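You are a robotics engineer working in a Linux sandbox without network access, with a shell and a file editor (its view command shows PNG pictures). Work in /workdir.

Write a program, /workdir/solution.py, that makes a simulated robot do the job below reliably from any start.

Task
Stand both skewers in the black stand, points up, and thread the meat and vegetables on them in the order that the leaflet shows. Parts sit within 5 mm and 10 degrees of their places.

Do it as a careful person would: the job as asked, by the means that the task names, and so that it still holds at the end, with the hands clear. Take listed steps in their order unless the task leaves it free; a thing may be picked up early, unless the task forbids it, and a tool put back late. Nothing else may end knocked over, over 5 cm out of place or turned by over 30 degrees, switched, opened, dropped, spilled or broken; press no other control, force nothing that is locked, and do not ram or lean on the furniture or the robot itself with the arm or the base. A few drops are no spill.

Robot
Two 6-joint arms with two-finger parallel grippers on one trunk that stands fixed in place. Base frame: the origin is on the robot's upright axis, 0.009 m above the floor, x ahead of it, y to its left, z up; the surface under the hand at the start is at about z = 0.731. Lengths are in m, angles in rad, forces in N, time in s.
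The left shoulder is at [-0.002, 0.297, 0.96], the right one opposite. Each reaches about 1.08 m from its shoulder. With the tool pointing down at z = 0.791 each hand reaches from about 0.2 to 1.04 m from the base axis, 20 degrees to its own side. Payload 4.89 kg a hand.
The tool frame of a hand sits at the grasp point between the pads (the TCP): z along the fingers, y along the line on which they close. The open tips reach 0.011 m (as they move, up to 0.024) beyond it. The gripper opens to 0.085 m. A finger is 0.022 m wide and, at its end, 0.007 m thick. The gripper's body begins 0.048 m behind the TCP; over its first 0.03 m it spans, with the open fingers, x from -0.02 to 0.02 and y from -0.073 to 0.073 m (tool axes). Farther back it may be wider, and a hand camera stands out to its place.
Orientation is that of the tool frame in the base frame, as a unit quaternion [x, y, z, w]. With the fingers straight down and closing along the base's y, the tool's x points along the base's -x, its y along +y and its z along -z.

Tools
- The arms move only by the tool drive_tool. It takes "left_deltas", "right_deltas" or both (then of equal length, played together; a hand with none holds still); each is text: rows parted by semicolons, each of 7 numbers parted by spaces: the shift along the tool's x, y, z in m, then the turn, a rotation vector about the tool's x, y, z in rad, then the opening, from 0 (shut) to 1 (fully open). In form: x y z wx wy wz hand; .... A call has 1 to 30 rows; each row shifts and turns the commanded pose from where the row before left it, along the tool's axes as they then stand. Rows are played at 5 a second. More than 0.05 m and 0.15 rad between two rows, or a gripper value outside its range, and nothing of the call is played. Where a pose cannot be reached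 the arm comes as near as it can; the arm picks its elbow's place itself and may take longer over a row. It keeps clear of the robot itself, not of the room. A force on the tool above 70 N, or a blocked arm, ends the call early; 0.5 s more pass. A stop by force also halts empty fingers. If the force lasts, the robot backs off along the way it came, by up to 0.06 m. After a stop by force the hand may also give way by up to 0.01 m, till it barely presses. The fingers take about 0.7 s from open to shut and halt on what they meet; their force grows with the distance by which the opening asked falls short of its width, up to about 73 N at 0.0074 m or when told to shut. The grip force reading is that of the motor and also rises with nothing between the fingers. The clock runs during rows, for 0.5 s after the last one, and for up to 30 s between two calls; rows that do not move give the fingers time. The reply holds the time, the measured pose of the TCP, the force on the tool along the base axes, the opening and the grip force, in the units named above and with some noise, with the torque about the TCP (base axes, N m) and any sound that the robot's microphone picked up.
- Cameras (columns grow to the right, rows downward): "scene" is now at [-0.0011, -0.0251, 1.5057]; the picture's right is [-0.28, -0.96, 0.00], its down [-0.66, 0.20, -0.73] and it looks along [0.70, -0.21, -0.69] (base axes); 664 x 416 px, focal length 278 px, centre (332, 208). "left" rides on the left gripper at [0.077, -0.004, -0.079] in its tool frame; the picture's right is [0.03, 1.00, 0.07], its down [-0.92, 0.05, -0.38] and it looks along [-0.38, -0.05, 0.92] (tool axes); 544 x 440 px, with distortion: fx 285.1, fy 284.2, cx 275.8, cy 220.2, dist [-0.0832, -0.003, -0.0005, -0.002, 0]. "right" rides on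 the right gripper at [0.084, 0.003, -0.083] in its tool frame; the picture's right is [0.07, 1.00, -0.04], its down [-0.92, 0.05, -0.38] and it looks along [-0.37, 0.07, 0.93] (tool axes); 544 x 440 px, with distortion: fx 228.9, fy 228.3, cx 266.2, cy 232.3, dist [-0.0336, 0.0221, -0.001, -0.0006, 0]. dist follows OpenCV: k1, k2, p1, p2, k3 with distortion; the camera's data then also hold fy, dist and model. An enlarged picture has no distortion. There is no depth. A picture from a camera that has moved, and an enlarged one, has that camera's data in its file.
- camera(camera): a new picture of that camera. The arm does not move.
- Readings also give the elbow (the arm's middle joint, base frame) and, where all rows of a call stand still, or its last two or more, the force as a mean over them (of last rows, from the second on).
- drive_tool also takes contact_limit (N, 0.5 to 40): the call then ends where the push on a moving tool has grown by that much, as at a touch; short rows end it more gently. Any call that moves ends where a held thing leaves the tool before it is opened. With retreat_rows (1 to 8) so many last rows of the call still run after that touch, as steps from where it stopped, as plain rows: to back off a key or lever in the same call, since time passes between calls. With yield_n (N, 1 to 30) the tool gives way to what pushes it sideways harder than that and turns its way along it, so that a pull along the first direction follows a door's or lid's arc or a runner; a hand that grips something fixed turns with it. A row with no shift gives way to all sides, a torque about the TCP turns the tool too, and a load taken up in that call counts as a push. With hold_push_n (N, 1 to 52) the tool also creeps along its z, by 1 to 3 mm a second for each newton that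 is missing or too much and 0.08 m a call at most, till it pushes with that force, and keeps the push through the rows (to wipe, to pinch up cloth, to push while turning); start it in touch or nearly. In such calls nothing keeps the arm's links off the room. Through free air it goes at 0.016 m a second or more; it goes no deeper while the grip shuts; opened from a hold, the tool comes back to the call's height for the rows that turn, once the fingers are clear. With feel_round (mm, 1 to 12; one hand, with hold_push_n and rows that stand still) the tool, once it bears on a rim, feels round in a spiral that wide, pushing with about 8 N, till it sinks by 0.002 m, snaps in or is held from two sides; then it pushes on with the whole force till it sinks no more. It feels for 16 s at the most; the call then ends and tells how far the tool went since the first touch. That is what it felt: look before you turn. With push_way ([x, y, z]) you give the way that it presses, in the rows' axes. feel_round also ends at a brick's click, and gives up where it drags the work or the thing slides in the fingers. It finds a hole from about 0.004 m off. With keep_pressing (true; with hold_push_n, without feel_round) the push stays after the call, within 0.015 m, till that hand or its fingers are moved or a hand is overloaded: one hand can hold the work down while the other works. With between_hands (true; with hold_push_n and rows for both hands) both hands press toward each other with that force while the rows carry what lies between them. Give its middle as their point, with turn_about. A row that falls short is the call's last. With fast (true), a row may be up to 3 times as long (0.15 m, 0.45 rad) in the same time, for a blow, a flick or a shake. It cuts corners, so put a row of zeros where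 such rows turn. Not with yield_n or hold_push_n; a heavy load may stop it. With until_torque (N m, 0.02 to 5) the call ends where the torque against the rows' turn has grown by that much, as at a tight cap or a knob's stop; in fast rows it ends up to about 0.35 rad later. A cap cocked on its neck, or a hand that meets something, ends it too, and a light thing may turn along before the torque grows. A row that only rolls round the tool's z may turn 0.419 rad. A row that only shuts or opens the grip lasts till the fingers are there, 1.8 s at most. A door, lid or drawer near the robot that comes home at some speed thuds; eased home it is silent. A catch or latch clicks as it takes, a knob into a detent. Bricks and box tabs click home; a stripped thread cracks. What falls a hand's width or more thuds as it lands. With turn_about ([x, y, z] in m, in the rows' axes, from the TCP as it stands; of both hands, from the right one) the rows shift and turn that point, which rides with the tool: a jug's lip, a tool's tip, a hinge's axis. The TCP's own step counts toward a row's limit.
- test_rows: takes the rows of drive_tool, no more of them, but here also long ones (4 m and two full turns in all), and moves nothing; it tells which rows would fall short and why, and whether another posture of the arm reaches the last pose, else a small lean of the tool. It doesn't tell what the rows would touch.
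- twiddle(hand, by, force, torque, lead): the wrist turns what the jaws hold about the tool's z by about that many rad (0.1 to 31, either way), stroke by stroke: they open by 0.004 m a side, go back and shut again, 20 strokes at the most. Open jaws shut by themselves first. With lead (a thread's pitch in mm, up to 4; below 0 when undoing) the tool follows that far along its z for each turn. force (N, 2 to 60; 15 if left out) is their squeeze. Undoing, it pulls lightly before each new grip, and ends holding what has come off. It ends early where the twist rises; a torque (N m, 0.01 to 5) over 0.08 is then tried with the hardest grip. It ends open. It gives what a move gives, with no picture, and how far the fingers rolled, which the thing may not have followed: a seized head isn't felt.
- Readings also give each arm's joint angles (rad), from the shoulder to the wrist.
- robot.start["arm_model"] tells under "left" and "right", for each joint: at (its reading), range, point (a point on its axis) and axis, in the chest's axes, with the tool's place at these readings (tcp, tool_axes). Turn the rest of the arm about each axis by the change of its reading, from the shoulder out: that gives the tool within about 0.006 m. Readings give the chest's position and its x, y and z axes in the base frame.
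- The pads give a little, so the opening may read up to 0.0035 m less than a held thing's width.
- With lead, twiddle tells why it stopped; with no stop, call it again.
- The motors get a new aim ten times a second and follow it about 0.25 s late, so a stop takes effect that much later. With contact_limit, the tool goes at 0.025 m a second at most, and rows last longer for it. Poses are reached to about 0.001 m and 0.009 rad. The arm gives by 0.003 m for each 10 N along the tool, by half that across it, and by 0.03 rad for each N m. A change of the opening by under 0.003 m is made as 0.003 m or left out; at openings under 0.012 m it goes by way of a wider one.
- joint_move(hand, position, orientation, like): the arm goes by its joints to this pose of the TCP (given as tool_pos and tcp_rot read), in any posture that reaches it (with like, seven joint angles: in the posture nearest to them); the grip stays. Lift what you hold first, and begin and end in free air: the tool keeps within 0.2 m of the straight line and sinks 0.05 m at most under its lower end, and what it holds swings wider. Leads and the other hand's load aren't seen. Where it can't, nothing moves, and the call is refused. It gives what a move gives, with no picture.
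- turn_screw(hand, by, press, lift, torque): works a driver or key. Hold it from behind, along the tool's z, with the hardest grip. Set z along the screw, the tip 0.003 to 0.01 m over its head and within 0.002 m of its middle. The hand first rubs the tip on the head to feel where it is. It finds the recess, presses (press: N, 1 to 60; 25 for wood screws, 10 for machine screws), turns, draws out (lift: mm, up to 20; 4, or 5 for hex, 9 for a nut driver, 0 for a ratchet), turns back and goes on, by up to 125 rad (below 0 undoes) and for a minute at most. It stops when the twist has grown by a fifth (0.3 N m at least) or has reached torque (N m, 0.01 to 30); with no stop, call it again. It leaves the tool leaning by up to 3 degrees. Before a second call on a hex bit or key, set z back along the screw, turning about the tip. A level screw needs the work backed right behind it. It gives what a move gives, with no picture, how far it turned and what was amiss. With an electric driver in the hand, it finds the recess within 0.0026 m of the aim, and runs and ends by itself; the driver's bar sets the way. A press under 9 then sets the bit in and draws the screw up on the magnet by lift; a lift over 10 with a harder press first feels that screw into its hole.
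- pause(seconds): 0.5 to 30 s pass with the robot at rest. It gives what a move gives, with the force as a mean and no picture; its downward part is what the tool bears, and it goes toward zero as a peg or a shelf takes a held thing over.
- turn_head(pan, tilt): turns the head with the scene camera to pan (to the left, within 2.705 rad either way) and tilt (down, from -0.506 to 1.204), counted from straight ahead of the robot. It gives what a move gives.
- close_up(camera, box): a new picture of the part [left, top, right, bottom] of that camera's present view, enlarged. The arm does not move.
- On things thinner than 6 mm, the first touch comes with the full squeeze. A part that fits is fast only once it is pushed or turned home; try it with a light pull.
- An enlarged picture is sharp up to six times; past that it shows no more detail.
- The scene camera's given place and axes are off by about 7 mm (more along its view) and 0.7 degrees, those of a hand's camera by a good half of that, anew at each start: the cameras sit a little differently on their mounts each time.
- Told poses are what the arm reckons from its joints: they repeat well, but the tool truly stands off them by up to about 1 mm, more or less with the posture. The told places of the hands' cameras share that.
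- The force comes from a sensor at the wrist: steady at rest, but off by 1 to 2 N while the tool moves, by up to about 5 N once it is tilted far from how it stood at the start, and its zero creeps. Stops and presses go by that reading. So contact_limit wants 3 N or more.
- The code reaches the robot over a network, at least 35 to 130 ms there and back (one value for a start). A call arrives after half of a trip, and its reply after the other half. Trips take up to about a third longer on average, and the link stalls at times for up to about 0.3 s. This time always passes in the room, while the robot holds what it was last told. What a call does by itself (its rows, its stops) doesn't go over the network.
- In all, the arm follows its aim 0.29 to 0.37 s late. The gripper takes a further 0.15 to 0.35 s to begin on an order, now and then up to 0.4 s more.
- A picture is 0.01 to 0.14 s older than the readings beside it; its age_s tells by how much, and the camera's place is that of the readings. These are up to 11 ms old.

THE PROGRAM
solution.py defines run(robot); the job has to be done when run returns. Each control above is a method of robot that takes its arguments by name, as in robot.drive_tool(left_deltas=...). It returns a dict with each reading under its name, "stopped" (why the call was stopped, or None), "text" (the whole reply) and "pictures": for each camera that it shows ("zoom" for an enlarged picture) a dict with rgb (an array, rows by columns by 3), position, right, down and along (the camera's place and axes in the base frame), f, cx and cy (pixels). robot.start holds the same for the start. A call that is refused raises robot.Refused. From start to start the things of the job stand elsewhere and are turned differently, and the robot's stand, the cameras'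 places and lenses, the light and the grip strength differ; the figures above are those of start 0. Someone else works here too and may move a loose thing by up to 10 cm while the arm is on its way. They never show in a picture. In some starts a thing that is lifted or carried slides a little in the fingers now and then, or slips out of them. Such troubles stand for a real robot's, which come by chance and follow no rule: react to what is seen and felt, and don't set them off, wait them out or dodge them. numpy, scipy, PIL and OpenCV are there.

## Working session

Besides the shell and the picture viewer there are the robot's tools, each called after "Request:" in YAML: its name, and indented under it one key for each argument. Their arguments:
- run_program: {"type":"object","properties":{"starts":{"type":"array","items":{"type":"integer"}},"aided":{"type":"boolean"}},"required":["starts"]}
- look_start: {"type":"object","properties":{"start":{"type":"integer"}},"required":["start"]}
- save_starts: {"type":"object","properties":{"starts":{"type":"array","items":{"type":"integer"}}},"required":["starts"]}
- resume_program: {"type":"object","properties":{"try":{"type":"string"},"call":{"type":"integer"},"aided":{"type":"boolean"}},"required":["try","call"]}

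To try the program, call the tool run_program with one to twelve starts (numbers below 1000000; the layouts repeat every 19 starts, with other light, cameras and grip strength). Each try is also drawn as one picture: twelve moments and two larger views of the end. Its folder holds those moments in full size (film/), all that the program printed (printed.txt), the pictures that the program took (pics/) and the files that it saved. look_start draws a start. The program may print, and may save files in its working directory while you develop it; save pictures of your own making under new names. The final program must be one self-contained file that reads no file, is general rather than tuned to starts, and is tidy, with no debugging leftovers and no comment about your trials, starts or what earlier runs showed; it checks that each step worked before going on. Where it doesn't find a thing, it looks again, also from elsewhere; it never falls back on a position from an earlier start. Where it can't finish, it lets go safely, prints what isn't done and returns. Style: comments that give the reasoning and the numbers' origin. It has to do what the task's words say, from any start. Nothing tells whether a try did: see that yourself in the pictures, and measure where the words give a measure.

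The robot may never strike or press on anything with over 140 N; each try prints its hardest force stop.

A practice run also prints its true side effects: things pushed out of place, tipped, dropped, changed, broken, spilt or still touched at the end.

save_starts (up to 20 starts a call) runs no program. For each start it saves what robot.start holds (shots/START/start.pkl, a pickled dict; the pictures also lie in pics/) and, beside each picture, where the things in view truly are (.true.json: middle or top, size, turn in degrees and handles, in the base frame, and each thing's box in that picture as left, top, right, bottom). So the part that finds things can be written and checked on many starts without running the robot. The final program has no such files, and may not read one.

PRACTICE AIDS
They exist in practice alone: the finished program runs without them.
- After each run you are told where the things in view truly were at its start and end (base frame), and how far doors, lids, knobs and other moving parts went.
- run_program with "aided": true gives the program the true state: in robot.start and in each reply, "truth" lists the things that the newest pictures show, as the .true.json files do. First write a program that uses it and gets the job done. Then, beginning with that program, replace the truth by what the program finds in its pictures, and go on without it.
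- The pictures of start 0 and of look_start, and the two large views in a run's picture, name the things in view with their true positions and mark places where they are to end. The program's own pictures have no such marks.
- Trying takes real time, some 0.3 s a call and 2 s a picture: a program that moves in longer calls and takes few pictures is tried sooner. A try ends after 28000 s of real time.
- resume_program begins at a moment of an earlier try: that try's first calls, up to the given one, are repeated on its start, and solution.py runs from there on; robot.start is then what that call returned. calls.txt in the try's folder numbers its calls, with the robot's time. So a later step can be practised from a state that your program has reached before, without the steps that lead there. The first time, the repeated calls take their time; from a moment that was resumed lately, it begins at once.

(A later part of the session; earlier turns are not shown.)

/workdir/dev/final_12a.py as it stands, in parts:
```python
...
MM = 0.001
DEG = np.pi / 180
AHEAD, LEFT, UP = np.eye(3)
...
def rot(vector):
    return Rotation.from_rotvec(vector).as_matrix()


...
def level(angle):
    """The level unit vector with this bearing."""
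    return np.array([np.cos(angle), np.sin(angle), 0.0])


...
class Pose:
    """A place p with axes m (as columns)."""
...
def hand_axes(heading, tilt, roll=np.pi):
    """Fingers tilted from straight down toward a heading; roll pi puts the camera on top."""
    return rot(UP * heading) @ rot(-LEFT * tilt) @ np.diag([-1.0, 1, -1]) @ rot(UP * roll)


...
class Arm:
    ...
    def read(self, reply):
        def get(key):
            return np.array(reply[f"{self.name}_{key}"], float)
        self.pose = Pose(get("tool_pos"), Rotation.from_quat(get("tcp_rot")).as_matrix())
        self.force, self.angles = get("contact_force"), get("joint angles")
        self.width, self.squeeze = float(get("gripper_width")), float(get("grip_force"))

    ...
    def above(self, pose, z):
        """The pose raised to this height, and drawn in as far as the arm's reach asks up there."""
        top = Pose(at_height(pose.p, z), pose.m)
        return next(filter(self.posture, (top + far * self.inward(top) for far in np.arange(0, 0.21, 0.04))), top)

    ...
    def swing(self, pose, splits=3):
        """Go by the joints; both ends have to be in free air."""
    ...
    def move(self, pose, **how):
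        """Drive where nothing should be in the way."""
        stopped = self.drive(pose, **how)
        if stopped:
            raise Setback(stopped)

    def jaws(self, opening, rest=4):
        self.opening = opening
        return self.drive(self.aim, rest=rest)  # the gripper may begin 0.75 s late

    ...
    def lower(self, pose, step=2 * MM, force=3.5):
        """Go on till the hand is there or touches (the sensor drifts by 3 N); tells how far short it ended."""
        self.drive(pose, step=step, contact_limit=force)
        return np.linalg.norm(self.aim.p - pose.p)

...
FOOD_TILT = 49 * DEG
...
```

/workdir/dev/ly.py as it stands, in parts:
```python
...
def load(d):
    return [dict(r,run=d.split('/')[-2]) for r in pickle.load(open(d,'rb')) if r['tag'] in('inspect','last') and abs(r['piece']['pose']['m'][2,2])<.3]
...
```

```bash
cd /workdir/dev/parts; cat 80_cook.py; ls -R /workdir/runs/054* | grep -v png | head -60
```

```text
# ---------------------------------------------------------------- doing the job

TRIES = 10  # for each skewer and each piece


class Cook(Lookout):
    def __init__(self, robot):
        super().__init__(robot)
        self.troubles = (Setback, robot.Refused)
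        self.last_trouble = None
        self.slips = collections.Counter()  # how often each kind did not come up with the fingers

    # ---- taking, carrying and letting go

    def failure(self, hold, reason):
        """A setback after which another hold is preferred, and with it another view."""
        self.table.failed.append(hold.pose)
        return Setback(reason)

    def close_in(self, hold, tolerance):
        """Bring the open fingers down around a thing; they may end short by this much."""
        if hold.arm.lower(hold.pose, 3 * MM) > tolerance:
            raise self.failure(hold, "the fingers met something on their way down")

    @staticmethod
    def placing(arm, held, place):
        """The aim that makes a thing, now at the pose held, stand upright at this place."""
        return pose_with(turn_onto(held.axis, UP) @ arm.aim.m, arm.aim.inverse()(held.p), place)

    @staticmethod
    def let_go(way):
        """Open, draw the fingers back from the shaft, and rise to the gate."""
        arm = way.arm
        arm.jaws(way.opening)
        back = -15 * MM * arm.aim.axis
        arm.move(arm.aim + back, step=8 * MM)
        arm.move(Pose(way.gate.p + back, arm.aim.m))

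    def set_down(self, way):
        self.rise(way.arm, way.gate.p[2] - self.table.z)
        way.arm.carry(way.gate)
        way.arm.move(way.pose + 0.04 * UP, step=0.015)
        way.arm.lower(way.pose)
        self.let_go(way)

    def deliver(self, load, step):
        """Do a step with what the hand holds, several times if need be; failing that, put the thing back."""
        arm = load.arm
        for tries_left in (3, 2, 1, 0):
            try:
                return step()
            except self.troubles as trouble:
                log('! retry', trouble)  #dbg
                with contextlib.suppress(Setback):
                    self.rise(arm, load.hold.gate.p[2] - self.table.z)
                if not load.in_hand():
                    raise
                if not tries_left:
                    self.set_down(load.hold)
                    raise

    # ---- skewers

    def stand_skewer(self, side):
        table, plans = self.table, {}
        for skewer, arm, slant in itertools.product(table.skewers, self.arms, SLANTS):
            hold = hold_on_skewer(table, arm, skewer, slant)
            way = hold and way_for_skewer(table, arm, side, hold.pose.inverse() @ skewer)
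            if way:  # one that has fallen comes first, while no other stands in the way
                hold.cost += way.cost + 50 * table.by_the_rest(skewer.p) - 100 * table.hope(None, skewer.p)
                plans[hold] = skewer, slant
        if not plans:
            table.tried += [(None, skewer.p) for skewer in table.skewers]
            raise Setback("no skewer can be taken")
        hold = cheapest(plans)
        table.tried.append((None, plans[hold][0].p))
        log('plan', hold.arm.name, hold.cost, plans[hold][1] / DEG, plans[hold][0].p)  #dbg
        load = self.take_skewer(hold, *plans[hold])
        self.deliver(load, lambda: self.insert(load, side))

    def take_skewer(self, hold, skewer, slant):
        """Measure a skewer from the side and from above, and pick it up."""
        arm = hold.arm
        across = unit(np.cross(skewer.axis, UP))
        across *= np.sign(across @ (arm.base - skewer.p))
        nearer, farther = (arm.above(hold.gate + aside * across, self.table.z + TRAVEL) for aside in (0.22, -0.22))
        arm.swing(nearer if arm.posture(nearer) else farther)
        arm.jaws(hold.opening)
        views = [arm.camera.look(skewer(UP * 0.06), 0.11)]
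        arm.swing(hold.gate)
        arm.move(hold.pose + 0.07 * UP, rest=1)
        views.append(arm.camera.look(skewer(UP * 0.04), 0.085))
        keep('take_skewer', views=views, skewer=skewer)  #dbg
        skewer = skewer_in_planes(skewer, [skewer_plane(view, skewer, 0.12) for view in views])
        skewer, contrast = slide_to_handle(views[1], skewer, 15 * MM)
        log('skewer', contrast, skewer.axis, truth=('steel', skewer(UP * 0.086)))  #dbg
        planned, hold = hold, hold_on_skewer(self.table, arm, skewer, slant)
        if contrast < 0.3 or not hold or not arm.reaches(arm.aim, hold.pose):
            raise self.failure(planned, "the skewer is not where it was")
        arm.move(hold.pose + 25 * MM * UP)
        self.close_in(hold, 4 * MM)
        arm.jaws(0)
        log('shut', arm.width, arm.squeeze, arm.force)  #dbg
        load = HeldSkewer(hold, skewer)
        if not load.in_hand():
            raise self.failure(hold, "the fingers did not get the shaft")
        arm.move(arm.aim + 0.04 * UP, step=0.01)
        return load

    def insert(self, load, side):
        table, arm = self.table, load.arm
        way = way_for_skewer(table, arm, side, load.grip)
        if not way:
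            raise Setback("the socket is out of reach")
        if (way.pose @ load.grip).axis[2] < 0.5:
            log('! skewer back onto the rest')  #dbg
            return self.set_down(way)
        self.rise(arm, SKEWER_TRAVEL)
        arm.carry(way.gate)
        arm.move(way.pose + UP * (18 * MM - TANG[0]), rest=2)
        if not load.in_hand():
            raise Setback("the skewer has slipped from the fingers")
        self.check_stand(arm)
        # The pads keep the shaft in the hand's middle plane; the head sees where it is in that plane.
        # It sees the stand in the same picture, which tells by how much it errs.
        stand, socket = table.plates[STAND], table.socket(side)
        view = self.head.look(stand.p + 0.1 * UP, 0.15)
        seen = fit_outline(STAND.shape, stand, [view.sight(STAND.tint)], SLIDE_AND_SPIN, 8 * MM)[0]
        error = seen(SOCKETS[side]) - socket
        keep('insert', view=view, guess=arm.pose @ load.grip, error=error, stand=stand, side=side, tool=arm.pose)  #dbg
        eye, normal = skewer_plane(view, arm.pose @ load.grip + error, 0.19)
        held = skewer_in_planes(arm.pose @ load.grip, [(arm.pose.p, arm.pose.m[:, 1]), (eye - error, normal)])
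        held = slide_to_handle(view, held, 15 * MM)[0]
        log('held', (held.p - arm.pose(load.grip.p)) / MM, held.axis, truth=('steel', held(UP * 0.086)))  #dbg
        load.grip = arm.pose.inverse() @ held
        if angle_between(held.axis, UP) > 4 * DEG:
            raise Setback("the skewer has turned in the fingers")
        seated = self.placing(arm, held, socket)
        # The socket's chamfer is 2 mm wide, and 10 N make the arm give by about that much.
        for aside in pattern(1.5 * MM, 3.5 * MM):
            arm.move(seated + aside + UP * (10 * MM - TANG[0]), rest=1)
            arm.lower(seated + aside + -10 * MM * UP, force=10)
            log('inserted', (arm.pose.p - seated.p) / MM, arm.force)  #dbg
            if arm.pose.p[2] - seated.p[2] < -TANG[0] / 2:
                return self.let_go(way)
        raise Setback("the skewer did not go into its socket")

    # ---- food

    def thread_next(self, side):
        table = self.table
        kind = RECIPES[side][len(table.stacks[side])]
        guess = max((piece for piece in table.pieces if piece.kind is kind), default=None,
                    key=lambda piece: piece.score * table.hope(kind, piece.pose.p))
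        if not guess:
            raise Setback(f"no {kind.name} is in sight")
        table.tried.append((kind, guess.pose.p))
        piece = self.inspect(guess)
        hold = best_hold(table, self.arms, piece, side)
        if hold:
            load = self.take_piece(hold, piece)
            table.awaits = side
            self.deliver(load, lambda: self.thread(load, side))
            table.awaits = None
            table.stacks[side].append(kind)
        else:
            hold, way = detour(table, self.arms, piece, side)
            log('! detour', kind.name, hold.cost, way.pose.p)  #dbg
            self.deliver(self.take_piece(hold, piece), lambda: self.set_down(way))

    def inspect(self, guess):
        """Measure a piece from close by, and make sure that no other kind fits it better."""
        kind, place = guess.kind, guess.pose.p
        views = list(self.views_from_above(place, 0.06))
        if not views:
            raise Setback(f"the {kind.name} is out of reach")
        piece = max((measure_piece(views, other, place) for other in KINDS), key=lambda piece: piece.score)
        keep('inspect', views=views, guess=guess, piece=piece)  #dbg
        log('inspect', kind.name, guess.score, piece.kind.name, piece.score, piece.pose.axis, truth=(kind.name, piece.pose.p))  #dbg
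        if piece.kind is not kind or piece.score < LIKELY:
            self.table.tried += [(kind, place)] * 4
            raise Setback(f"no {kind.name} is where one seemed to be")
        return self.table.settled(piece)

    def take_piece(self, hold, piece):
        arm, kind = hold.arm, piece.kind
        self.park(but=arm)
        arm.swing(hold.gate)
        arm.opening = hold.opening
        arm.move(hold.pose + 0.05 * UP, rest=1)
        view = arm.camera.look(piece.pose.p, 0.045)
        pose, fit = fit_outline(kind.shape, piece.pose, [close_sight(view, kind, piece.pose.p)], SLIDE, 6 * MM)
        keep('last', view=view, piece=piece, pose=pose, fit=fit)  #dbg
        log('last look', arm.name, hold.cost, bearing(hold.pose.axis) / DEG, fit, (pose.p - piece.pose.p) / MM, truth=(kind.name, pose.p))  #dbg
        if fit < 0.35:
            raise self.failure(hold, f"the {kind.name} is not where it was")
        hold.pose += pose.p - piece.pose.p
        arm.move(hold.pose + -0.04 * downward(hold.pose.m))
        self.close_in(hold, kind.height / 5)
        # One slip may be chance; after more, this kind is held a little more firmly.
        arm.pinch(width_between_pads(piece, hold.pose.m), np.clip(self.slips[kind] - 1, 0, 3))
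        try:
            load = HeldPiece(hold, kind, pose)
        except Setback as trouble:
            raise self.failure(hold, trouble) from None
        with contextlib.suppress(Setback):
            arm.move(arm.aim + 0.04 * UP, step=0.01, rest=2)
            if not load.has_slid():
                self.table.forget(pose.p)
                return load
        self.slips[kind] += 1
        if load.in_hand():
            arm.lower(hold.pose)
        raise Setback(f"the {kind.name} did not come up with the fingers")

    def thread(self, load, side):
        table, arm, kind = self.table, load.arm, load.kind
        self.rise(arm)
        way = way_onto_skewer(table, load.hold, side, kind, load.grip)
        if not way:
            raise Setback(f"the {kind.name} cannot reach its seat as it is held")
        height = way.pose(load.grip.p)[2]
        to_point = table.point(side)[2] + kind.height / 2 - height
        aside = way.gate + 0.19 * arm.inward(way.gate)  # from here the piece does not hide the stand
        arm.carry(aside)
        arm.move(aside)
        self.check_stand(arm)
        place = at_height(table.socket(side), height)
        arm.carry(way.gate)
        arm.move(pose_with(way.pose.m, load.grip.p, place + UP * (to_point + 20 * MM)), step=0.01, rest=2)
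        if load.has_slid():
            raise Setback(f"the {kind.name} has slid in the fingers")
        seated = self.placing(arm, arm.pose @ load.grip, place)
        arm.move(seated + UP * (to_point + 7 * MM), step=0.01, rest=1)
        # The grip is too light for a miss to be felt: the point would push the piece up between the pads.
        if arm.lower(seated + UP * (to_point - 10 * MM)) > 0 or load.has_slid():
            raise Setback(f"the point missed the {kind.name}'s bore")
        arm.lower(seated + UP * (to_point - kind.height))
        arm.lower(seated + 7 * MM * UP, 5 * MM)
        arm.lower(seated, MM)
        log('seated', (arm.pose.p - seated.p) / MM, arm.force, arm.squeeze)  #dbg
        self.let_go(way)

    # ---- the whole job

    def steps_left(self):
        """For each unfinished skewer its next layer (-1 is to stand it up) and its side, in the leaflet's order."""
        stacks = self.table.stacks
        steps = [(len(stacks[side]) if side in stacks else -1, side) for side in SIDES]
        return sorted((layer, side) for layer, side in steps if layer < len(RECIPES[side]))

    def attempt(self, step, *arguments):
        """Tells whether the step went well. If not, the fingers let go of whatever they still touch."""
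        try:
            step(*arguments)
            return True
        except self.troubles as trouble:
            log('! SETBACK', step.__name__, arguments, trouble)  #dbg
            self.last_trouble = trouble
            for arm in self.arms:
                arm.jaws(min(max(arm.opening, arm.width + 8 * MM), arm.FULLY_OPEN))
            return False

    def work(self):
        if not any(self.attempt(self.get_ready) for _ in range(3)):
            return
        tries = collections.Counter()

        def next_step():
            return next((step for step in self.steps_left() if tries[step] < TRIES), None)

        while any(self.attempt(self.survey, again or tries[next_step()] > 1) for again in range(3)) and next_step():
            layer, side = next_step()
            tries[layer, side] += 1
            self.attempt(self.stand_skewer if layer < 0 else self.thread_next, side)


def run(robot):
    cook = Cook(robot)
    cook.work()
    for layer, side in cook.steps_left():
        state = "is not in the stand and lacks" if layer < 0 else "lacks"
        lacking = ", ".join(kind.name for kind in RECIPES[side][max(layer, 0):])
        print(f"Not done: the {('left', 'right')[side]} skewer {state} {lacking}.")
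    if cook.steps_left():
        print(f"The last trouble: {cook.last_trouble}.")
    cook.attempt(cook.park)
/workdir/runs/054_start308:
calls.txt
film
out.pkl
pics
printed.txt
solution.py

/workdir/runs/054_start308/film:

/workdir/runs/054_start308/pics:
000_left.json
000_right.json
000_scene.json
003_scene.json

/workdir/runs/054_start403:
calls.txt
film
out.pkl
pics
printed.txt
solution.py

/workdir/runs/054_start403/film:

/workdir/runs/054_start403/pics:
000_left.json
000_right.json
000_scene.json
003_scene.json

/workdir/runs/054_start612:
calls.txt
film
out.pkl
pics
printed.txt
solution.py

/workdir/runs/054_start612/film:

/workdir/runs/054_start612/pics:
000_left.json
000_right.json
000_scene.json
003_scene.json

/workdir/runs/054_start707:
calls.txt
film
out.pkl
pics
printed.txt
solution.py

/workdir/runs/054_start707/film:

/workdir/runs/054_start707/pics:
000_left.json
```

```bash
cd /workdir/runs; for r in 054_*; do echo == $r; cat $r/printed.txt | cut -c1-900; done; python - <<'E'
import pickle,glob,numpy as np
for f in sorted(glob.glob('054_*/out.pkl')):
    o=pickle.load(open(f,'rb'))
    print(f,len(o))
    for x in o[-3:]:
        print(x[:6], [(t['name'][:14],t['centre'],t.get('yaw')) for t in x[6] if ('kofte' in t['name'] or 'board' in t['name'])])
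o=pickle.load(open('054_start707/out.pkl','rb'))
for t in o[0][6]: print(t)
E
```

```text
== 054_start308
EVENT 18 touches 15 40.37999999999999 [(0.0409, 0.4), (0.0409, 0.2), (0.0413, 0.8), (0.0409, 0.8), (0.0409, 0.2), (0.0409, 0.4), (0.0413, 0.9), (0.0413, 5.8)] [('steel skew', [-6.0, -12.0, 0.0], -2.0), ('lamb cube', [-1.0, -11.0, -6.0], 10.0), ('lamb cube', [-4.0, -16.0, 0.0], 2.0), ('kofte ball', [11.0, 1.0, 8.0], 28.0)]
== 054_start403
EVENT 11 touches 6 40.25999999999999 [(0.0408, 1.1), (0.0408, 0.2), (0.0408, 0.5), (0.0408, 0.0), (0.0408, 0.5), (0.0411, 1.0), (0.0411, 0.3), (0.0408, 0.1)] [('kofte ball', [54.0, -11.0, 0.0], 92.0)]
== 054_start612
EVENT 9 touches 4 40.49999999999999 [(0.0408, 0.5), (0.0408, 0.4), (0.0408, 0.8), (0.0408, 0.3), (0.0408, 0.2), (0.0408, 0.8), (0.0408, 0.8), (0.0408, 0.1)] [('kofte ball', [115.0, 22.0, 0.0], -134.0)]
== 054_start707
none; touches 65 39.77999999999998 {'name': 'kofte ball', 'centre': [0.782, -0.018, 0.758], 'size': [0.041, 0.04, 0.024], 'yaw': 23.0, 'tilt': 0, 'foot_top_z': [0.746, 0.77]}
054_start308/out.pkl 92
(17, 0.04037999999999999, 151.0, 0.0409, 0.4, [1.1, 0.4, -1.1]) [('kofte ball', [0.78, -0.018, 0.758], 29.0), ('kofte ball', [0.961, 0.026, 0.748], 89.0), ('meat board', [0.814, -0.035, 0.741], -77.0)]
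(18, 0.04037999999999999, 154.6, 0.0413, 0.9, [0.8, 0.5, -1.3]) [('kofte ball', [0.78, -0.018, 0.758], 29.0), ('kofte ball', [0.961, 0.026, 0.748], 89.0), ('meat board', [0.814, -0.035, 0.741], -77.0)]
(18, 0.04037999999999999, 155.7, 0.0413, 5.8, [0.9, 0.1, -1.7]) [('kofte ball', [0.791, -0.018, 0.766], 57.0), ('kofte ball', [0.961, 0.026, 0.748], 89.0), ('meat board', [0.794, -0.073, 0.741], -77.0)]
054_start403/out.pkl 58
(11, 0.04025999999999999, 106.4, 0.0411, 1.0, [0.6, 0.0, -0.3]) [('kofte ball', [0.78, -0.019, 0.758], 29.0), ('kofte ball', [0.961, 0.026, 0.748], 89.0), ('meat board', [0.814, -0.035, 0.741], -77.0)]
(11, 0.04025999999999999, 107.5, 0.0411, 0.3, [0.3, -0.8, -0.7]) [('kofte ball', [0.78, -0.019, 0.758], 29.0), ('kofte ball', [0.961, 0.026, 0.748], 89.0), ('meat board', [0.814, -0.035, 0.741], -77.0)]
(11, 0.04025999999999999, 108.6, 0.0408, 0.1, [0.2, -0.1, -0.9]) [('kofte ball', [0.826, -0.025, 0.761], 130.0), ('kofte ball', [0.961, 0.026, 0.748], 89.0), ('meat board', [0.815, -0.034, 0.741], -77.0)]
054_start612/out.pkl 46
(8, 0.040499999999999994, 83.1, 0.0408, 0.8, [0.9, 2.2, 1.0]) [('kofte ball', [0.78, -0.018, 0.758], 29.0), ('kofte ball', [0.961, 0.026, 0.748], 89.0), ('meat board', [0.814, -0.035, 0.741], -77.0)]
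(8, 0.040499999999999994, 84.2, 0.0408, 0.8, [1.0, 2.1, 1.2]) [('kofte ball', [0.78, -0.018, 0.758], 29.0), ('kofte ball', [0.961, 0.026, 0.748], 89.0), ('meat board', [0.814, -0.035, 0.741], -77.0)]
(9, 0.040499999999999994, 87.9, 0.0408, 0.1, [1.8, 1.7, 1.1]) [('kofte ball', [0.895, 0.003, 0.758], -105.0), ('kofte ball', [0.961, 0.026, 0.748], 89.0), ('meat board', [0.815, -0.034, 0.741], -77.0)]
054_start707/out.pkl 350
(69, 0.03977999999999998, 570.7, 0.0399, 1.4, [-1.7, -1.9, 1.3]) [('kofte ball', [0.782, -0.018, 0.758], 23.0), ('kofte ball', [0.961, 0.026, 0.748], 89.0), ('meat board', [0.814, -0.035, 0.741], -77.0)]
(69, 0.03977999999999998, 571.8, 0.0399, 1.0, [-1.7, -1.7, 1.1]) [('kofte ball', [0.782, -0.018, 0.758], 23.0), ('kofte ball', [0.961, 0.026, 0.748], 89.0), ('meat board', [0.814, -0.035, 0.741], -77.0)]
(69, 0.03977999999999998, 572.9, 0.0399, 0.9, [-1.3, -1.7, 1.2]) [('kofte ball', [0.782, -0.018, 0.758], 23.0), ('kofte ball', [0.961, 0.026, 0.748], 89.0), ('meat board', [0.814, -0.035, 0.741], -77.0)]
{'name': 'skewer stand', 'centre': [0.855, -0.288, 0.754], 'size': [0.22, 0.11, 0.036], 'yaw': -103.0, 'tilt': 0, 'foot_top_z': [0.736, 0.772]}
{'name': 'steel skewer', 'centre': [0.648, -0.26, 0.763], 'size': [0.033, 0.033, 0.224], 'yaw': 170.0, 'tilt': 90, 'foot_top_z': [0.746, 0.78]}
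{'name': 'steel skewer', 'centre': [0.695, -0.294, 0.763], 'size': [0.033, 0.033, 0.224], 'yaw': 159.0, 'tilt': 90, 'foot_top_z': [0.746, 0.78]}
{'name': 'red onion round', 'centre': [0.662, -0.607, 0.744], 'size': [0.039, 0.038, 0.016], 'yaw': -80.0, 'tilt': 0, 'foot_top_z': [0.736, 0.752]}
{'name': 'lamb cube', 'centre': [0.91, -0.082, 0.76], 'size': [0.033, 0.034, 0.028], 'yaw': -3.0, 'tilt': 0, 'foot_top_z': [0.746, 0.774]}
{'name': 'green pepper chunk', 'centre': [0.888, -0.679, 0.756], 'size': [0.032, 0.032, 0.02], 'yaw': -94.0, 'tilt': 0, 'foot_top_z': [0.746, 0.766]}
{'name': 'lamb cube', 'centre': [0.825, -0.08, 0.76], 'size': [0.033, 0.034, 0.028], 'yaw': 134.0, 'tilt': 0, 'foot_top_z': [0.746, 0.774]}
{'name': 'small tomato', 'centre': [0.837, -0.52, 0.762], 'size': [0.037, 0.036, 0.032], 'yaw': 141.0, 'tilt': 0, 'foot_top_z': [0.746, 0.778]}
{'name': 'aubergine round', 'centre': [0.92, -0.576, 0.759], 'size': [0.046, 0.045, 0.026], 'yaw': -17.0, 'tilt': 0, 'foot_top_z': [0.746, 0.772]}
{'name': 'kofte ball', 'centre': [0.78, -0.02, 0.758], 'size': [0.041, 0.04, 0.024], 'yaw': 29.0, 'tilt': 0, 'foot_top_z': [0.746, 0.77]}
{'name': 'aubergine round', 'centre': [0.732, -0.526, 0.749], 'size': [0.046, 0.045, 0.026], 'yaw': -8.0, 'tilt': 0, 'foot_top_z': [0.736, 0.762]}
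{'name': 'kofte ball', 'centre': [0.961, 0.026, 0.748], 'size': [0.041, 0.04, 0.024], 'yaw': 89.0, 'tilt': 0, 'foot_top_z': [0.736, 0.76]}
{'name': 'small tomato', 'centre': [0.622, -0.541, 0.752], 'size': [0.037, 0.036, 0.032], 'yaw': -8.0, 'tilt': 0, 'foot_top_z': [0.736, 0.768]}
{'name': 'meat board', 'centre': [0.814, -0.035, 0.741], 'size': [0.2, 0.18, 0.01], 'yaw': -77.0, 'tilt': 0, 'foot_top_z': [0.736, 0.746]}
{'name': 'skewer rest', 'centre': [0.679, -0.258, 0.751], 'size': [0.175, 0.1, 0.03], 'yaw': -116.0, 'tilt': 0, 'foot_top_z': [0.736, 0.766]}
{'name': 'kebab leaflet', 'centre': [1.194, -0.116, 0.869], 'size': [0.42, 0.193, 0.265], 'yaw': -90.0, 'tilt': 0, 'foot_top_z': [0.736, 1.002]}
```

```bash
cd /workdir/dev; grep -n "def hand_axes" -A8 parts/10_geometry.py; cat > exp13.py <<'E'

import pickle
def run(robot):
    np.set_printoptions(precision=1, suppress=True)
    arm = Arm(robot, 'right'); left = Arm(robot, 'left')
    left.swing(Pose(np.array([0.4, 0.55, 1.1]), hand_axes(0, 0, 0)))
    arm.swing(Pose(np.array([0.32, -0.8, 1.1]), hand_axes(0, 0, 0)))
    T0 = robot.camera(camera='scene')['truth']
    def moved(T):
        return [(a['name'][:10], (np.subtract(b['centre'], a['centre']) * 1000).round().tolist(), b['yaw'] - a['yaw']) for a, b in zip(T0, T) if np.linalg.norm(np.subtract(b['centre'], a['centre'])) > .006]
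    kof = lambda T: [t for t in T if 'kofte' in t['name']][0]
    c = np.array(kof(T0)['centre']); print(c)
    rng = np.random.default_rng(int(robot.start['pictures']['right']['f'] * 1000))
    V = [('fwd', 5, 0, 0, 0), ('back', -4, 0, 0, 0), ('high', 0, 3, 0, 0), ('h+4', 0, 0, 4, 0), ('h-4', 0, 0, -4, 0), ('h-12', 0, 0, -12, 0), ('roll', 0, 0, 0, 2)]
    V = [V[i] for i in rng.permutation(len(V))] + [('base', 0, 0, 0, 0)]
    out = []; first = True
    for name, fwd, high, dh, roll in V:
        h = (5 + dh) * DEG
        pose = Pose(c + [0, .0014, 0] + level(h) * (fwd - 9.5) * MM + UP * (13.4 + high) * MM, rot(level(h) * roll * DEG) @ hand_axes(h, FOOD_TILT))
        if first: arm.swing(arm.above(pose, 1.07)); first = False
        arm.opening = .054; arm.move(pose + .04 * UP); arm.lower(pose, 3 * MM)
        opening = 41.1 * MM; touch = 0
        for i in range(60):
            arm.jaws(opening, rest=0); F = []
            for j in range(5):
                r = robot.pause(seconds=.5); F.append(r['right_grip_force']); out.append((name, i, opening, r['time_s'], r['right_gripper_width'], F[-1], r['right_contact_force'], r['truth'], r['text']))
                if moved(r['truth']): break
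            touch += np.mean(F) > .15
            if moved(r['truth']):
                print('EVENT', name, i, 'touches', touch, opening / MM, [(o[4], o[5]) for o in out[-4:]], moved(robot.pause(seconds=2)['truth'])); break
            if np.mean(F) < .4: opening -= .12 * MM
            arm.jaws(47.8 * MM, rest=0)
            if touch >= 18: break
        ev = moved(r['truth'])
        if not ev: print(name, 'none', round(opening / MM, 2), kof(r['truth'])['centre'], kof(r['truth'])['yaw'])
        arm.jaws(.054); arm.move(pose + .05 * UP)
        if ev: break
    pickle.dump(out, open('out.pkl', 'wb'))
E
python build.py dev >/dev/null; cat main.py exp13.py > ../solution.py; python -c "import ast;ast.parse(open('/workdir/solution.py').read())"
```

```text
91:def hand_axes(heading, tilt, roll=np.pi):
92-    """Fingers tilted from straight down toward a heading; roll pi puts the camera on top."""
93-    return rot(UP * heading) @ rot(-LEFT * tilt) @ np.diag([-1.0, 1, -1]) @ rot(UP * roll)
94-
95-
96-def pose_with(axes, tool_point, place):
97-    """The tool pose with these axes that has its tool_point at this place."""
98-    return Pose(place - axes @ tool_point, axes)
99-
```

Request:
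run_program:
  starts: [308,403,612,707,4,422]
  aided: true

```text
start 308: the program ran to its end; ended at 90 s after 74 calls; force stops 0; side effects: none; picture: runs/055_start308/film.png
truly, at the start (base frame, m): skewer stand middle [0.855, -0.288, 0.754], turned -103.0 degrees; steel skewer middle [0.648, -0.26, 0.763], turned 170.0 degrees; steel skewer middle [0.695, -0.294, 0.763], turned 159.0 degrees; red onion round middle [0.662, -0.607, 0.744], turned -80.0 degrees; lamb cube middle [0.91, -0.082, 0.76], turned -3.0 degrees; green pepper chunk middle [0.888, -0.679, 0.756], turned -94.0 degrees; lamb cube middle [0.825, -0.08, 0.76], turned 134.0 degrees; small tomato middle [0.837, -0.52, 0.762], turned 141.0 degrees; aubergine round middle [0.92, -0.576, 0.759], turned -17.0 degrees; kofte ball middle [0.78, -0.019, 0.758], turned 29.0 degrees; aubergine round middle [0.732, -0.526, 0.749], turned -8.0 degrees; kofte ball middle [0.961, 0.026, 0.748], turned 89.0 degrees; small tomato middle [0.622, -0.541, 0.752], turned -8.0 degrees; meat board middle [0.814, -0.035, 0.741], turned -77.0 degrees; skewer rest middle [0.679, -0.258, 0.751], turned -116.0 degrees
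truly, at the end (base frame, m): skewer stand middle [0.855, -0.288, 0.754], turned -103.0 degrees; steel skewer middle [0.648, -0.26, 0.763], turned 170.0 degrees; steel skewer middle [0.695, -0.294, 0.763], turned 159.0 degrees; red onion round middle [0.662, -0.607, 0.744], turned -80.0 degrees; lamb cube middle [0.939, -0.094, 0.753], turned 117.0 degrees; lamb cube middle [0.818, -0.095, 0.76], turned 134.0 degrees; small tomato middle [0.837, -0.52, 0.762], turned 141.0 degrees; aubergine round middle [0.92, -0.576, 0.759], turned -17.0 degrees; kofte ball middle [0.789, -0.021, 0.758], turned 51.0 degrees; aubergine round middle [0.732, -0.526, 0.749], turned -8.0 degrees; kofte ball middle [0.961, 0.026, 0.748], turned 89.0 degrees; small tomato middle [0.622, -0.541, 0.752], turned -8.0 degrees; meat board middle [0.796, -0.069, 0.741], turned -76.0 degrees; skewer rest middle [0.679, -0.259, 0.751], turned -116.0 degrees; kebab leaflet middle [1.194, -0.116, 0.869], turned -90.0 degrees
[ 0.8 -0.   0.8]
EVENT roll 9 touches 5 40.49999999999999 [(0.0409, 0.3), (0.0409, 0.5), (0.0409, 0.5), (0.0416, 3.0)] [('lamb cube', [29.0, -12.0, -7.0], 120.0), ('lamb cube', [-7.0, -15.0, 0.0], 0.0), ('kofte ball', [9.0, 2.0, 6.0], 23.0)]

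start 403: the program ran to its end; ended at 72 s after 53 calls; force stops 0; side effects: none; picture: runs/055_start403/film.png
truly, at the start (base frame, m): skewer stand middle [0.855, -0.288, 0.754], turned -103.0 degrees; steel skewer middle [0.648, -0.26, 0.763], turned 166.0 degrees; steel skewer middle [0.695, -0.294, 0.763], turned 159.0 degrees; red onion round middle [0.662, -0.607, 0.744], turned -80.0 degrees; lamb cube middle [0.91, -0.082, 0.76], turned -3.0 degrees; green pepper chunk middle [0.888, -0.679, 0.756], turned -94.0 degrees; lamb cube middle [0.825, -0.08, 0.76], turned 134.0 degrees; small tomato middle [0.837, -0.52, 0.762], turned 141.0 degrees; aubergine round middle [0.92, -0.576, 0.759], turned -17.0 degrees; kofte ball middle [0.78, -0.019, 0.758], turned 29.0 degrees; aubergine round middle [0.732, -0.526, 0.749], turned -8.0 degrees; kofte ball middle [0.961, 0.026, 0.748], turned 89.0 degrees; small tomato middle [0.622, -0.541, 0.752], turned -8.0 degrees; meat board middle [0.814, -0.035, 0.741], turned -77.0 degrees
truly, at the end (base frame, m): skewer stand middle [0.855, -0.288, 0.754], turned -103.0 degrees; steel skewer middle [0.596, -0.327, 0.763], turned 151.0 degrees; steel skewer middle [0.636, -0.364, 0.763], turned 140.0 degrees; red onion round middle [0.662, -0.607, 0.744], turned -80.0 degrees; lamb cube middle [0.908, -0.088, 0.75], turned 0.0 degrees; lamb cube middle [0.814, -0.089, 0.76], turned 140.0 degrees; small tomato middle [0.837, -0.52, 0.762], turned 141.0 degrees; aubergine round middle [0.92, -0.576, 0.759], turned -17.0 degrees; kofte ball middle [0.783, -0.018, 0.758], turned 54.0 degrees; aubergine round middle [0.732, -0.526, 0.749], turned -8.0 degrees; kofte ball middle [0.961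, 0.026, 0.748], turned 89.0 degrees; small tomato middle [0.622, -0.541, 0.752], turned -8.0 degrees; meat board middle [0.785, -0.075, 0.741], turned -68.0 degrees; skewer rest middle [0.627, -0.332, 0.751], turned -135.0 degrees; kebab leaflet middle [1.194, -0.116, 0.869], turned -90.0 degrees
[ 0.8 -0.   0.8]
EVENT h+4 6 touches 2 40.49999999999999 [(0.0403, 0.4), (0.0403, 0.7), (0.0403, 0.7), (0.0403, 0.3)] [('steel skew', [-52.0, -67.0, 0.0], -15.0), ('steel skew', [-59.0, -70.0, 0.0], -19.0), ('lamb cube', [-2.0, -6.0, -10.0], 3.0), ('lamb cube', [-11.0, -9.0, 0.0], 6.0)]

start 612: the program ran to its end; ended at 85 s after 67 calls; force stops 0; side effects: none; picture: runs/055_start612/film.png
truly, at the start (base frame, m): skewer stand middle [0.855, -0.288, 0.754], turned -103.0 degrees; steel skewer middle [0.648, -0.26, 0.763], turned 170.0 degrees; steel skewer middle [0.695, -0.294, 0.763], turned 159.0 degrees; red onion round middle [0.662, -0.607, 0.744], turned -80.0 degrees; lamb cube middle [0.91, -0.082, 0.76], turned -3.0 degrees; green pepper chunk middle [0.888, -0.679, 0.756], turned -94.0 degrees; lamb cube middle [0.825, -0.08, 0.76], turned 134.0 degrees; small tomato middle [0.837, -0.52, 0.762], turned 141.0 degrees; aubergine round middle [0.92, -0.576, 0.759], turned -17.0 degrees; kofte ball middle [0.78, -0.019, 0.758], turned 29.0 degrees; aubergine round middle [0.732, -0.526, 0.749], turned -8.0 degrees; kofte ball middle [0.961, 0.026, 0.748], turned 89.0 degrees; small tomato middle [0.622, -0.541, 0.752], turned -8.0 degrees; meat board middle [0.814, -0.035, 0.741], turned -77.0 degrees; skewer rest middle [0.679, -0.258, 0.751], turned -116.0 degrees; vegetable board middle [0.839, -0.596, 0.741], turned -102.0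 degrees
truly, at the end (base frame, m): skewer stand middle [0.855, -0.288, 0.754], turned -103.0 degrees; steel skewer middle [0.648, -0.26, 0.763], turned 170.0 degrees; steel skewer middle [0.695, -0.294, 0.763], turned 159.0 degrees; red onion round middle [0.662, -0.607, 0.744], turned -80.0 degrees; lamb cube middle [0.909, -0.084, 0.76], turned -1.0 degrees; lamb cube middle [0.825, -0.08, 0.76], turned 134.0 degrees; small tomato middle [0.837, -0.52, 0.762], turned 141.0 degrees; aubergine round middle [0.92, -0.576, 0.759], turned -17.0 degrees; kofte ball middle [0.833, -0.02, 0.758], turned 76.0 degrees; aubergine round middle [0.732, -0.526, 0.749], turned -8.0 degrees; kofte ball middle [0.961, 0.026, 0.748], turned 89.0 degrees; small tomato middle [0.622, -0.541, 0.752], turned -8.0 degrees; meat board middle [0.815, -0.035, 0.741], turned -77.0 degrees; skewer rest middle [0.679, -0.258, 0.751], turned -116.0 degrees; kebab leaflet middle [1.194, -0.116, 0.869], turned -90.0 degrees
[ 0.8 -0.   0.8]
EVENT h-4 8 touches 5 40.739999999999995 [(0.0413, 0.4), (0.0413, 0.5), (0.0413, 0.4), (0.0413, 0.0)] [('kofte ball', [53.0, -1.0, 0.0], 47.0)]

start 707: the program ran to its end; ended at 99 s after 78 calls; force stops 0; side effects: st kofte2 broken; picture: runs/055_start707/film.png
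truly, at the start (base frame, m): skewer stand middle [0.855, -0.288, 0.754], turned -103.0 degrees; steel skewer middle [0.648, -0.26, 0.763], turned 170.0 degrees; steel skewer middle [0.695, -0.294, 0.763], turned 159.0 degrees; red onion round middle [0.662, -0.607, 0.744], turned -80.0 degrees; lamb cube middle [0.91, -0.082, 0.76], turned -3.0 degrees; green pepper chunk middle [0.888, -0.679, 0.756], turned -94.0 degrees; lamb cube middle [0.825, -0.08, 0.76], turned 134.0 degrees; small tomato middle [0.837, -0.52, 0.762], turned 141.0 degrees; aubergine round middle [0.92, -0.576, 0.759], turned -17.0 degrees; kofte ball middle [0.78, -0.019, 0.758], turned 29.0 degrees; aubergine round middle [0.732, -0.526, 0.749], turned -8.0 degrees; kofte ball middle [0.961, 0.026, 0.748], turned 89.0 degrees; small tomato middle [0.622, -0.541, 0.752], turned -8.0 degrees; meat board middle [0.814, -0.035, 0.741], turned -77.0 degrees; skewer rest middle [0.679, -0.258, 0.751], turned -116.0 degrees
truly, at the end (base frame, m): skewer stand middle [0.855, -0.288, 0.754], turned -103.0 degrees; steel skewer middle [0.648, -0.26, 0.763], turned 170.0 degrees; steel skewer middle [0.695, -0.294, 0.763], turned 159.0 degrees; red onion round middle [0.662, -0.607, 0.744], turned -80.0 degrees; lamb cube middle [0.91, -0.081, 0.76], turned -3.0 degrees; lamb cube middle [0.825, -0.08, 0.76], turned 134.0 degrees; kofte ball middle [0.789, -0.018, 0.758], turned 51.0 degrees; kofte ball middle [0.961, 0.026, 0.748], turned 89.0 degrees; small tomato middle [0.622, -0.541, 0.752], turned -8.0 degrees; meat board middle [0.815, -0.034, 0.741], turned -77.0 degrees; skewer rest middle [0.679, -0.258, 0.751], turned -116.0 degrees; kebab leaflet middle [1.194, -0.116, 0.869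], turned -90.0 degrees
[ 0.8 -0.   0.8]
EVENT roll 9 touches 5 40.37999999999999 [(0.0405, 0.7), (0.0405, 0.2), (0.0405, 1.1), (0.0387, 33.6)] [('kofte ball', [9.0, 1.0, 0.0], 22.0)]

start 4: the program ran to its end; ended at 63 s after 46 calls; force stops 0; side effects: none; picture: runs/055_start4/film.png
truly, at the start (base frame, m): skewer stand middle [0.855, -0.288, 0.754], turned -103.0 degrees; steel skewer middle [0.648, -0.26, 0.763], turned 170.0 degrees; steel skewer middle [0.695, -0.294, 0.763], turned 159.0 degrees; red onion round middle [0.662, -0.607, 0.744], turned -80.0 degrees; lamb cube middle [0.91, -0.082, 0.76], turned -3.0 degrees; green pepper chunk middle [0.888, -0.679, 0.756], turned -94.0 degrees; lamb cube middle [0.825, -0.08, 0.76], turned 134.0 degrees; small tomato middle [0.837, -0.52, 0.762], turned 141.0 degrees; aubergine round middle [0.92, -0.576, 0.759], turned -17.0 degrees; kofte ball middle [0.78, -0.019, 0.758], turned 29.0 degrees; aubergine round middle [0.732, -0.526, 0.749], turned -8.0 degrees; kofte ball middle [0.961, 0.026, 0.748], turned 89.0 degrees; small tomato middle [0.622, -0.541, 0.752], turned -8.0 degrees; meat board middle [0.814, -0.035, 0.741], turned -77.0 degrees; skewer rest middle [0.679, -0.258, 0.751], turned -116.0 degrees
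truly, at the end (base frame, m): skewer stand middle [0.855, -0.288, 0.754], turned -103.0 degrees; steel skewer middle [0.632, -0.287, 0.763], turned 161.0 degrees; steel skewer middle [0.672, -0.324, 0.763], turned 149.0 degrees; red onion round middle [0.662, -0.607, 0.744], turned -80.0 degrees; lamb cube middle [0.902, -0.089, 0.75], turned -2.0 degrees; green pepper chunk middle [0.888, -0.679, 0.756], turned -94.0 degrees; lamb cube middle [0.791, -0.101, 0.76], turned 143.0 degrees; small tomato middle [0.837, -0.52, 0.762], turned 141.0 degrees; aubergine round middle [0.92, -0.576, 0.759], turned -17.0 degrees; kofte ball middle [0.789, -0.018, 0.758], turned 54.0 degrees; aubergine round middle [0.732, -0.526, 0.749], turned -8.0 degrees; kofte ball middle [0.961, 0.026, 0.748], turned 89.0 degrees; small tomato middle [0.622, -0.541, 0.752], turned -8.0 degrees; meat board middle [0.751, -0.096, 0.741], turned -53.0 degrees; skewer rest middle [0.664, -0.283, 0.751], turned -126.0 degrees; kebab leaflet middle [1.194, -0.116, 0.869], turned -90.0 degrees
[ 0.8 -0.   0.8]
EVENT h+4 5 touches 1 40.49999999999999 [(0.0412, 0.1), (0.0412, 0.1), (0.0412, 0.0), (0.0412, 2.1)] [('steel skew', [-16.0, -27.0, 0.0], -9.0), ('steel skew', [-23.0, -30.0, 0.0], -10.0), ('lamb cube', [-8.0, -7.0, -10.0], 1.0), ('lamb cube', [-34.0, -21.0, 0.0], 9.0), ('kofte ball', [8.0, 2.0, 4.0], 22.0)]

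start 422: the program ran to its end; ended at 310 s after 267 calls; force stops 0; side effects: none; picture: runs/055_start422/film.png
truly, at the start (base frame, m): skewer stand middle [0.855, -0.288, 0.754], turned -103.0 degrees; steel skewer middle [0.648, -0.26, 0.763], turned 170.0 degrees; steel skewer middle [0.695, -0.294, 0.763], turned 159.0 degrees; red onion round middle [0.662, -0.607, 0.744], turned -80.0 degrees; lamb cube middle [0.91, -0.082, 0.76], turned -3.0 degrees; green pepper chunk middle [0.888, -0.679, 0.756], turned -94.0 degrees; lamb cube middle [0.825, -0.08, 0.76], turned 134.0 degrees; small tomato middle [0.837, -0.52, 0.762], turned 141.0 degrees; aubergine round middle [0.92, -0.576, 0.759], turned -17.0 degrees; kofte ball middle [0.78, -0.019, 0.758], turned 29.0 degrees; aubergine round middle [0.732, -0.526, 0.749], turned -8.0 degrees; kofte ball middle [0.961, 0.026, 0.748], turned 89.0 degrees; small tomato middle [0.622, -0.541, 0.752], turned -8.0 degrees; meat board middle [0.814, -0.035, 0.741], turned -77.0 degrees; skewer rest middle [0.679, -0.258, 0.751], turned -116.0 degrees; vegetable board middle [0.839, -0.596, 0.741], turned -102.0 degrees
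truly, at the end (base frame, m): skewer stand middle [0.855, -0.288, 0.754], turned -103.0 degrees; steel skewer middle [0.648, -0.26, 0.763], turned 170.0 degrees; steel skewer middle [0.695, -0.294, 0.763], turned 159.0 degrees; red onion round middle [0.662, -0.607, 0.744], turned -80.0 degrees; lamb cube middle [0.933, -0.089, 0.753], turned 128.0 degrees; lamb cube middle [0.814, -0.093, 0.76], turned 136.0 degrees; small tomato middle [0.837, -0.52, 0.762], turned 141.0 degrees; aubergine round middle [0.92, -0.576, 0.759], turned -17.0 degrees; kofte ball middle [0.787, -0.019, 0.758], turned 47.0 degrees; kofte ball middle [0.961, 0.026, 0.748], turned 89.0 degrees; small tomato middle [0.622, -0.541, 0.752], turned -8.0 degrees; meat board middle [0.791, -0.063, 0.741], turned -75.0 degrees; skewer rest middle [0.679, -0.258, 0.751], turned -116.0 degrees; kebab leaflet middle [1.194, -0.116, 0.869], turned -90.0 degrees
[ 0.8 -0.   0.8]
high none 40.14 [0.78, -0.017, 0.758] 29.0
EVENT h+4 12 touches 5 40.139999999999986 [(0.0408, 0.3), (0.0403, 1.0), (0.0403, 0.4), (0.0411, 2.6)] [('lamb cube', [23.0, -7.0, -7.0], 131.0), ('lamb cube', [-11.0, -13.0, 0.0], 2.0), ('kofte ball', [7.0, 2.0, 6.0], 17.0)]
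```

```bash
cd /workdir/dev; python - <<'E'
s=open('exp13.py').read()
s=s.replace("V = [('fwd', 5, 0, 0, 0), ('back', -4, 0, 0, 0), ('high', 0, 3, 0, 0), ('h+4', 0, 0, 4, 0), ('h-4', 0, 0, -4, 0), ('h-12', 0, 0, -12, 0), ('roll', 0, 0, 0, 2)]",
"V = [('fwd', 5, 0, 0, 0), ('back', -4, 0, 0, 0), ('h+30', 0, 0, 30, 0), ('h+55', 0, 0, 55, 0)]")
s=s.replace("V = [V[i] for i in rng.permutation(len(V))] +","V = [('high', 0, 3, 0, 0), ('high1.5', 0, 1.5, 0, 0)] + [V[i] for i in rng.permutation(len(V))] +")
open('exp13.py','w').write(s)
E
cat main.py exp13.py > ../solution.py
```

```text
(no output)
```

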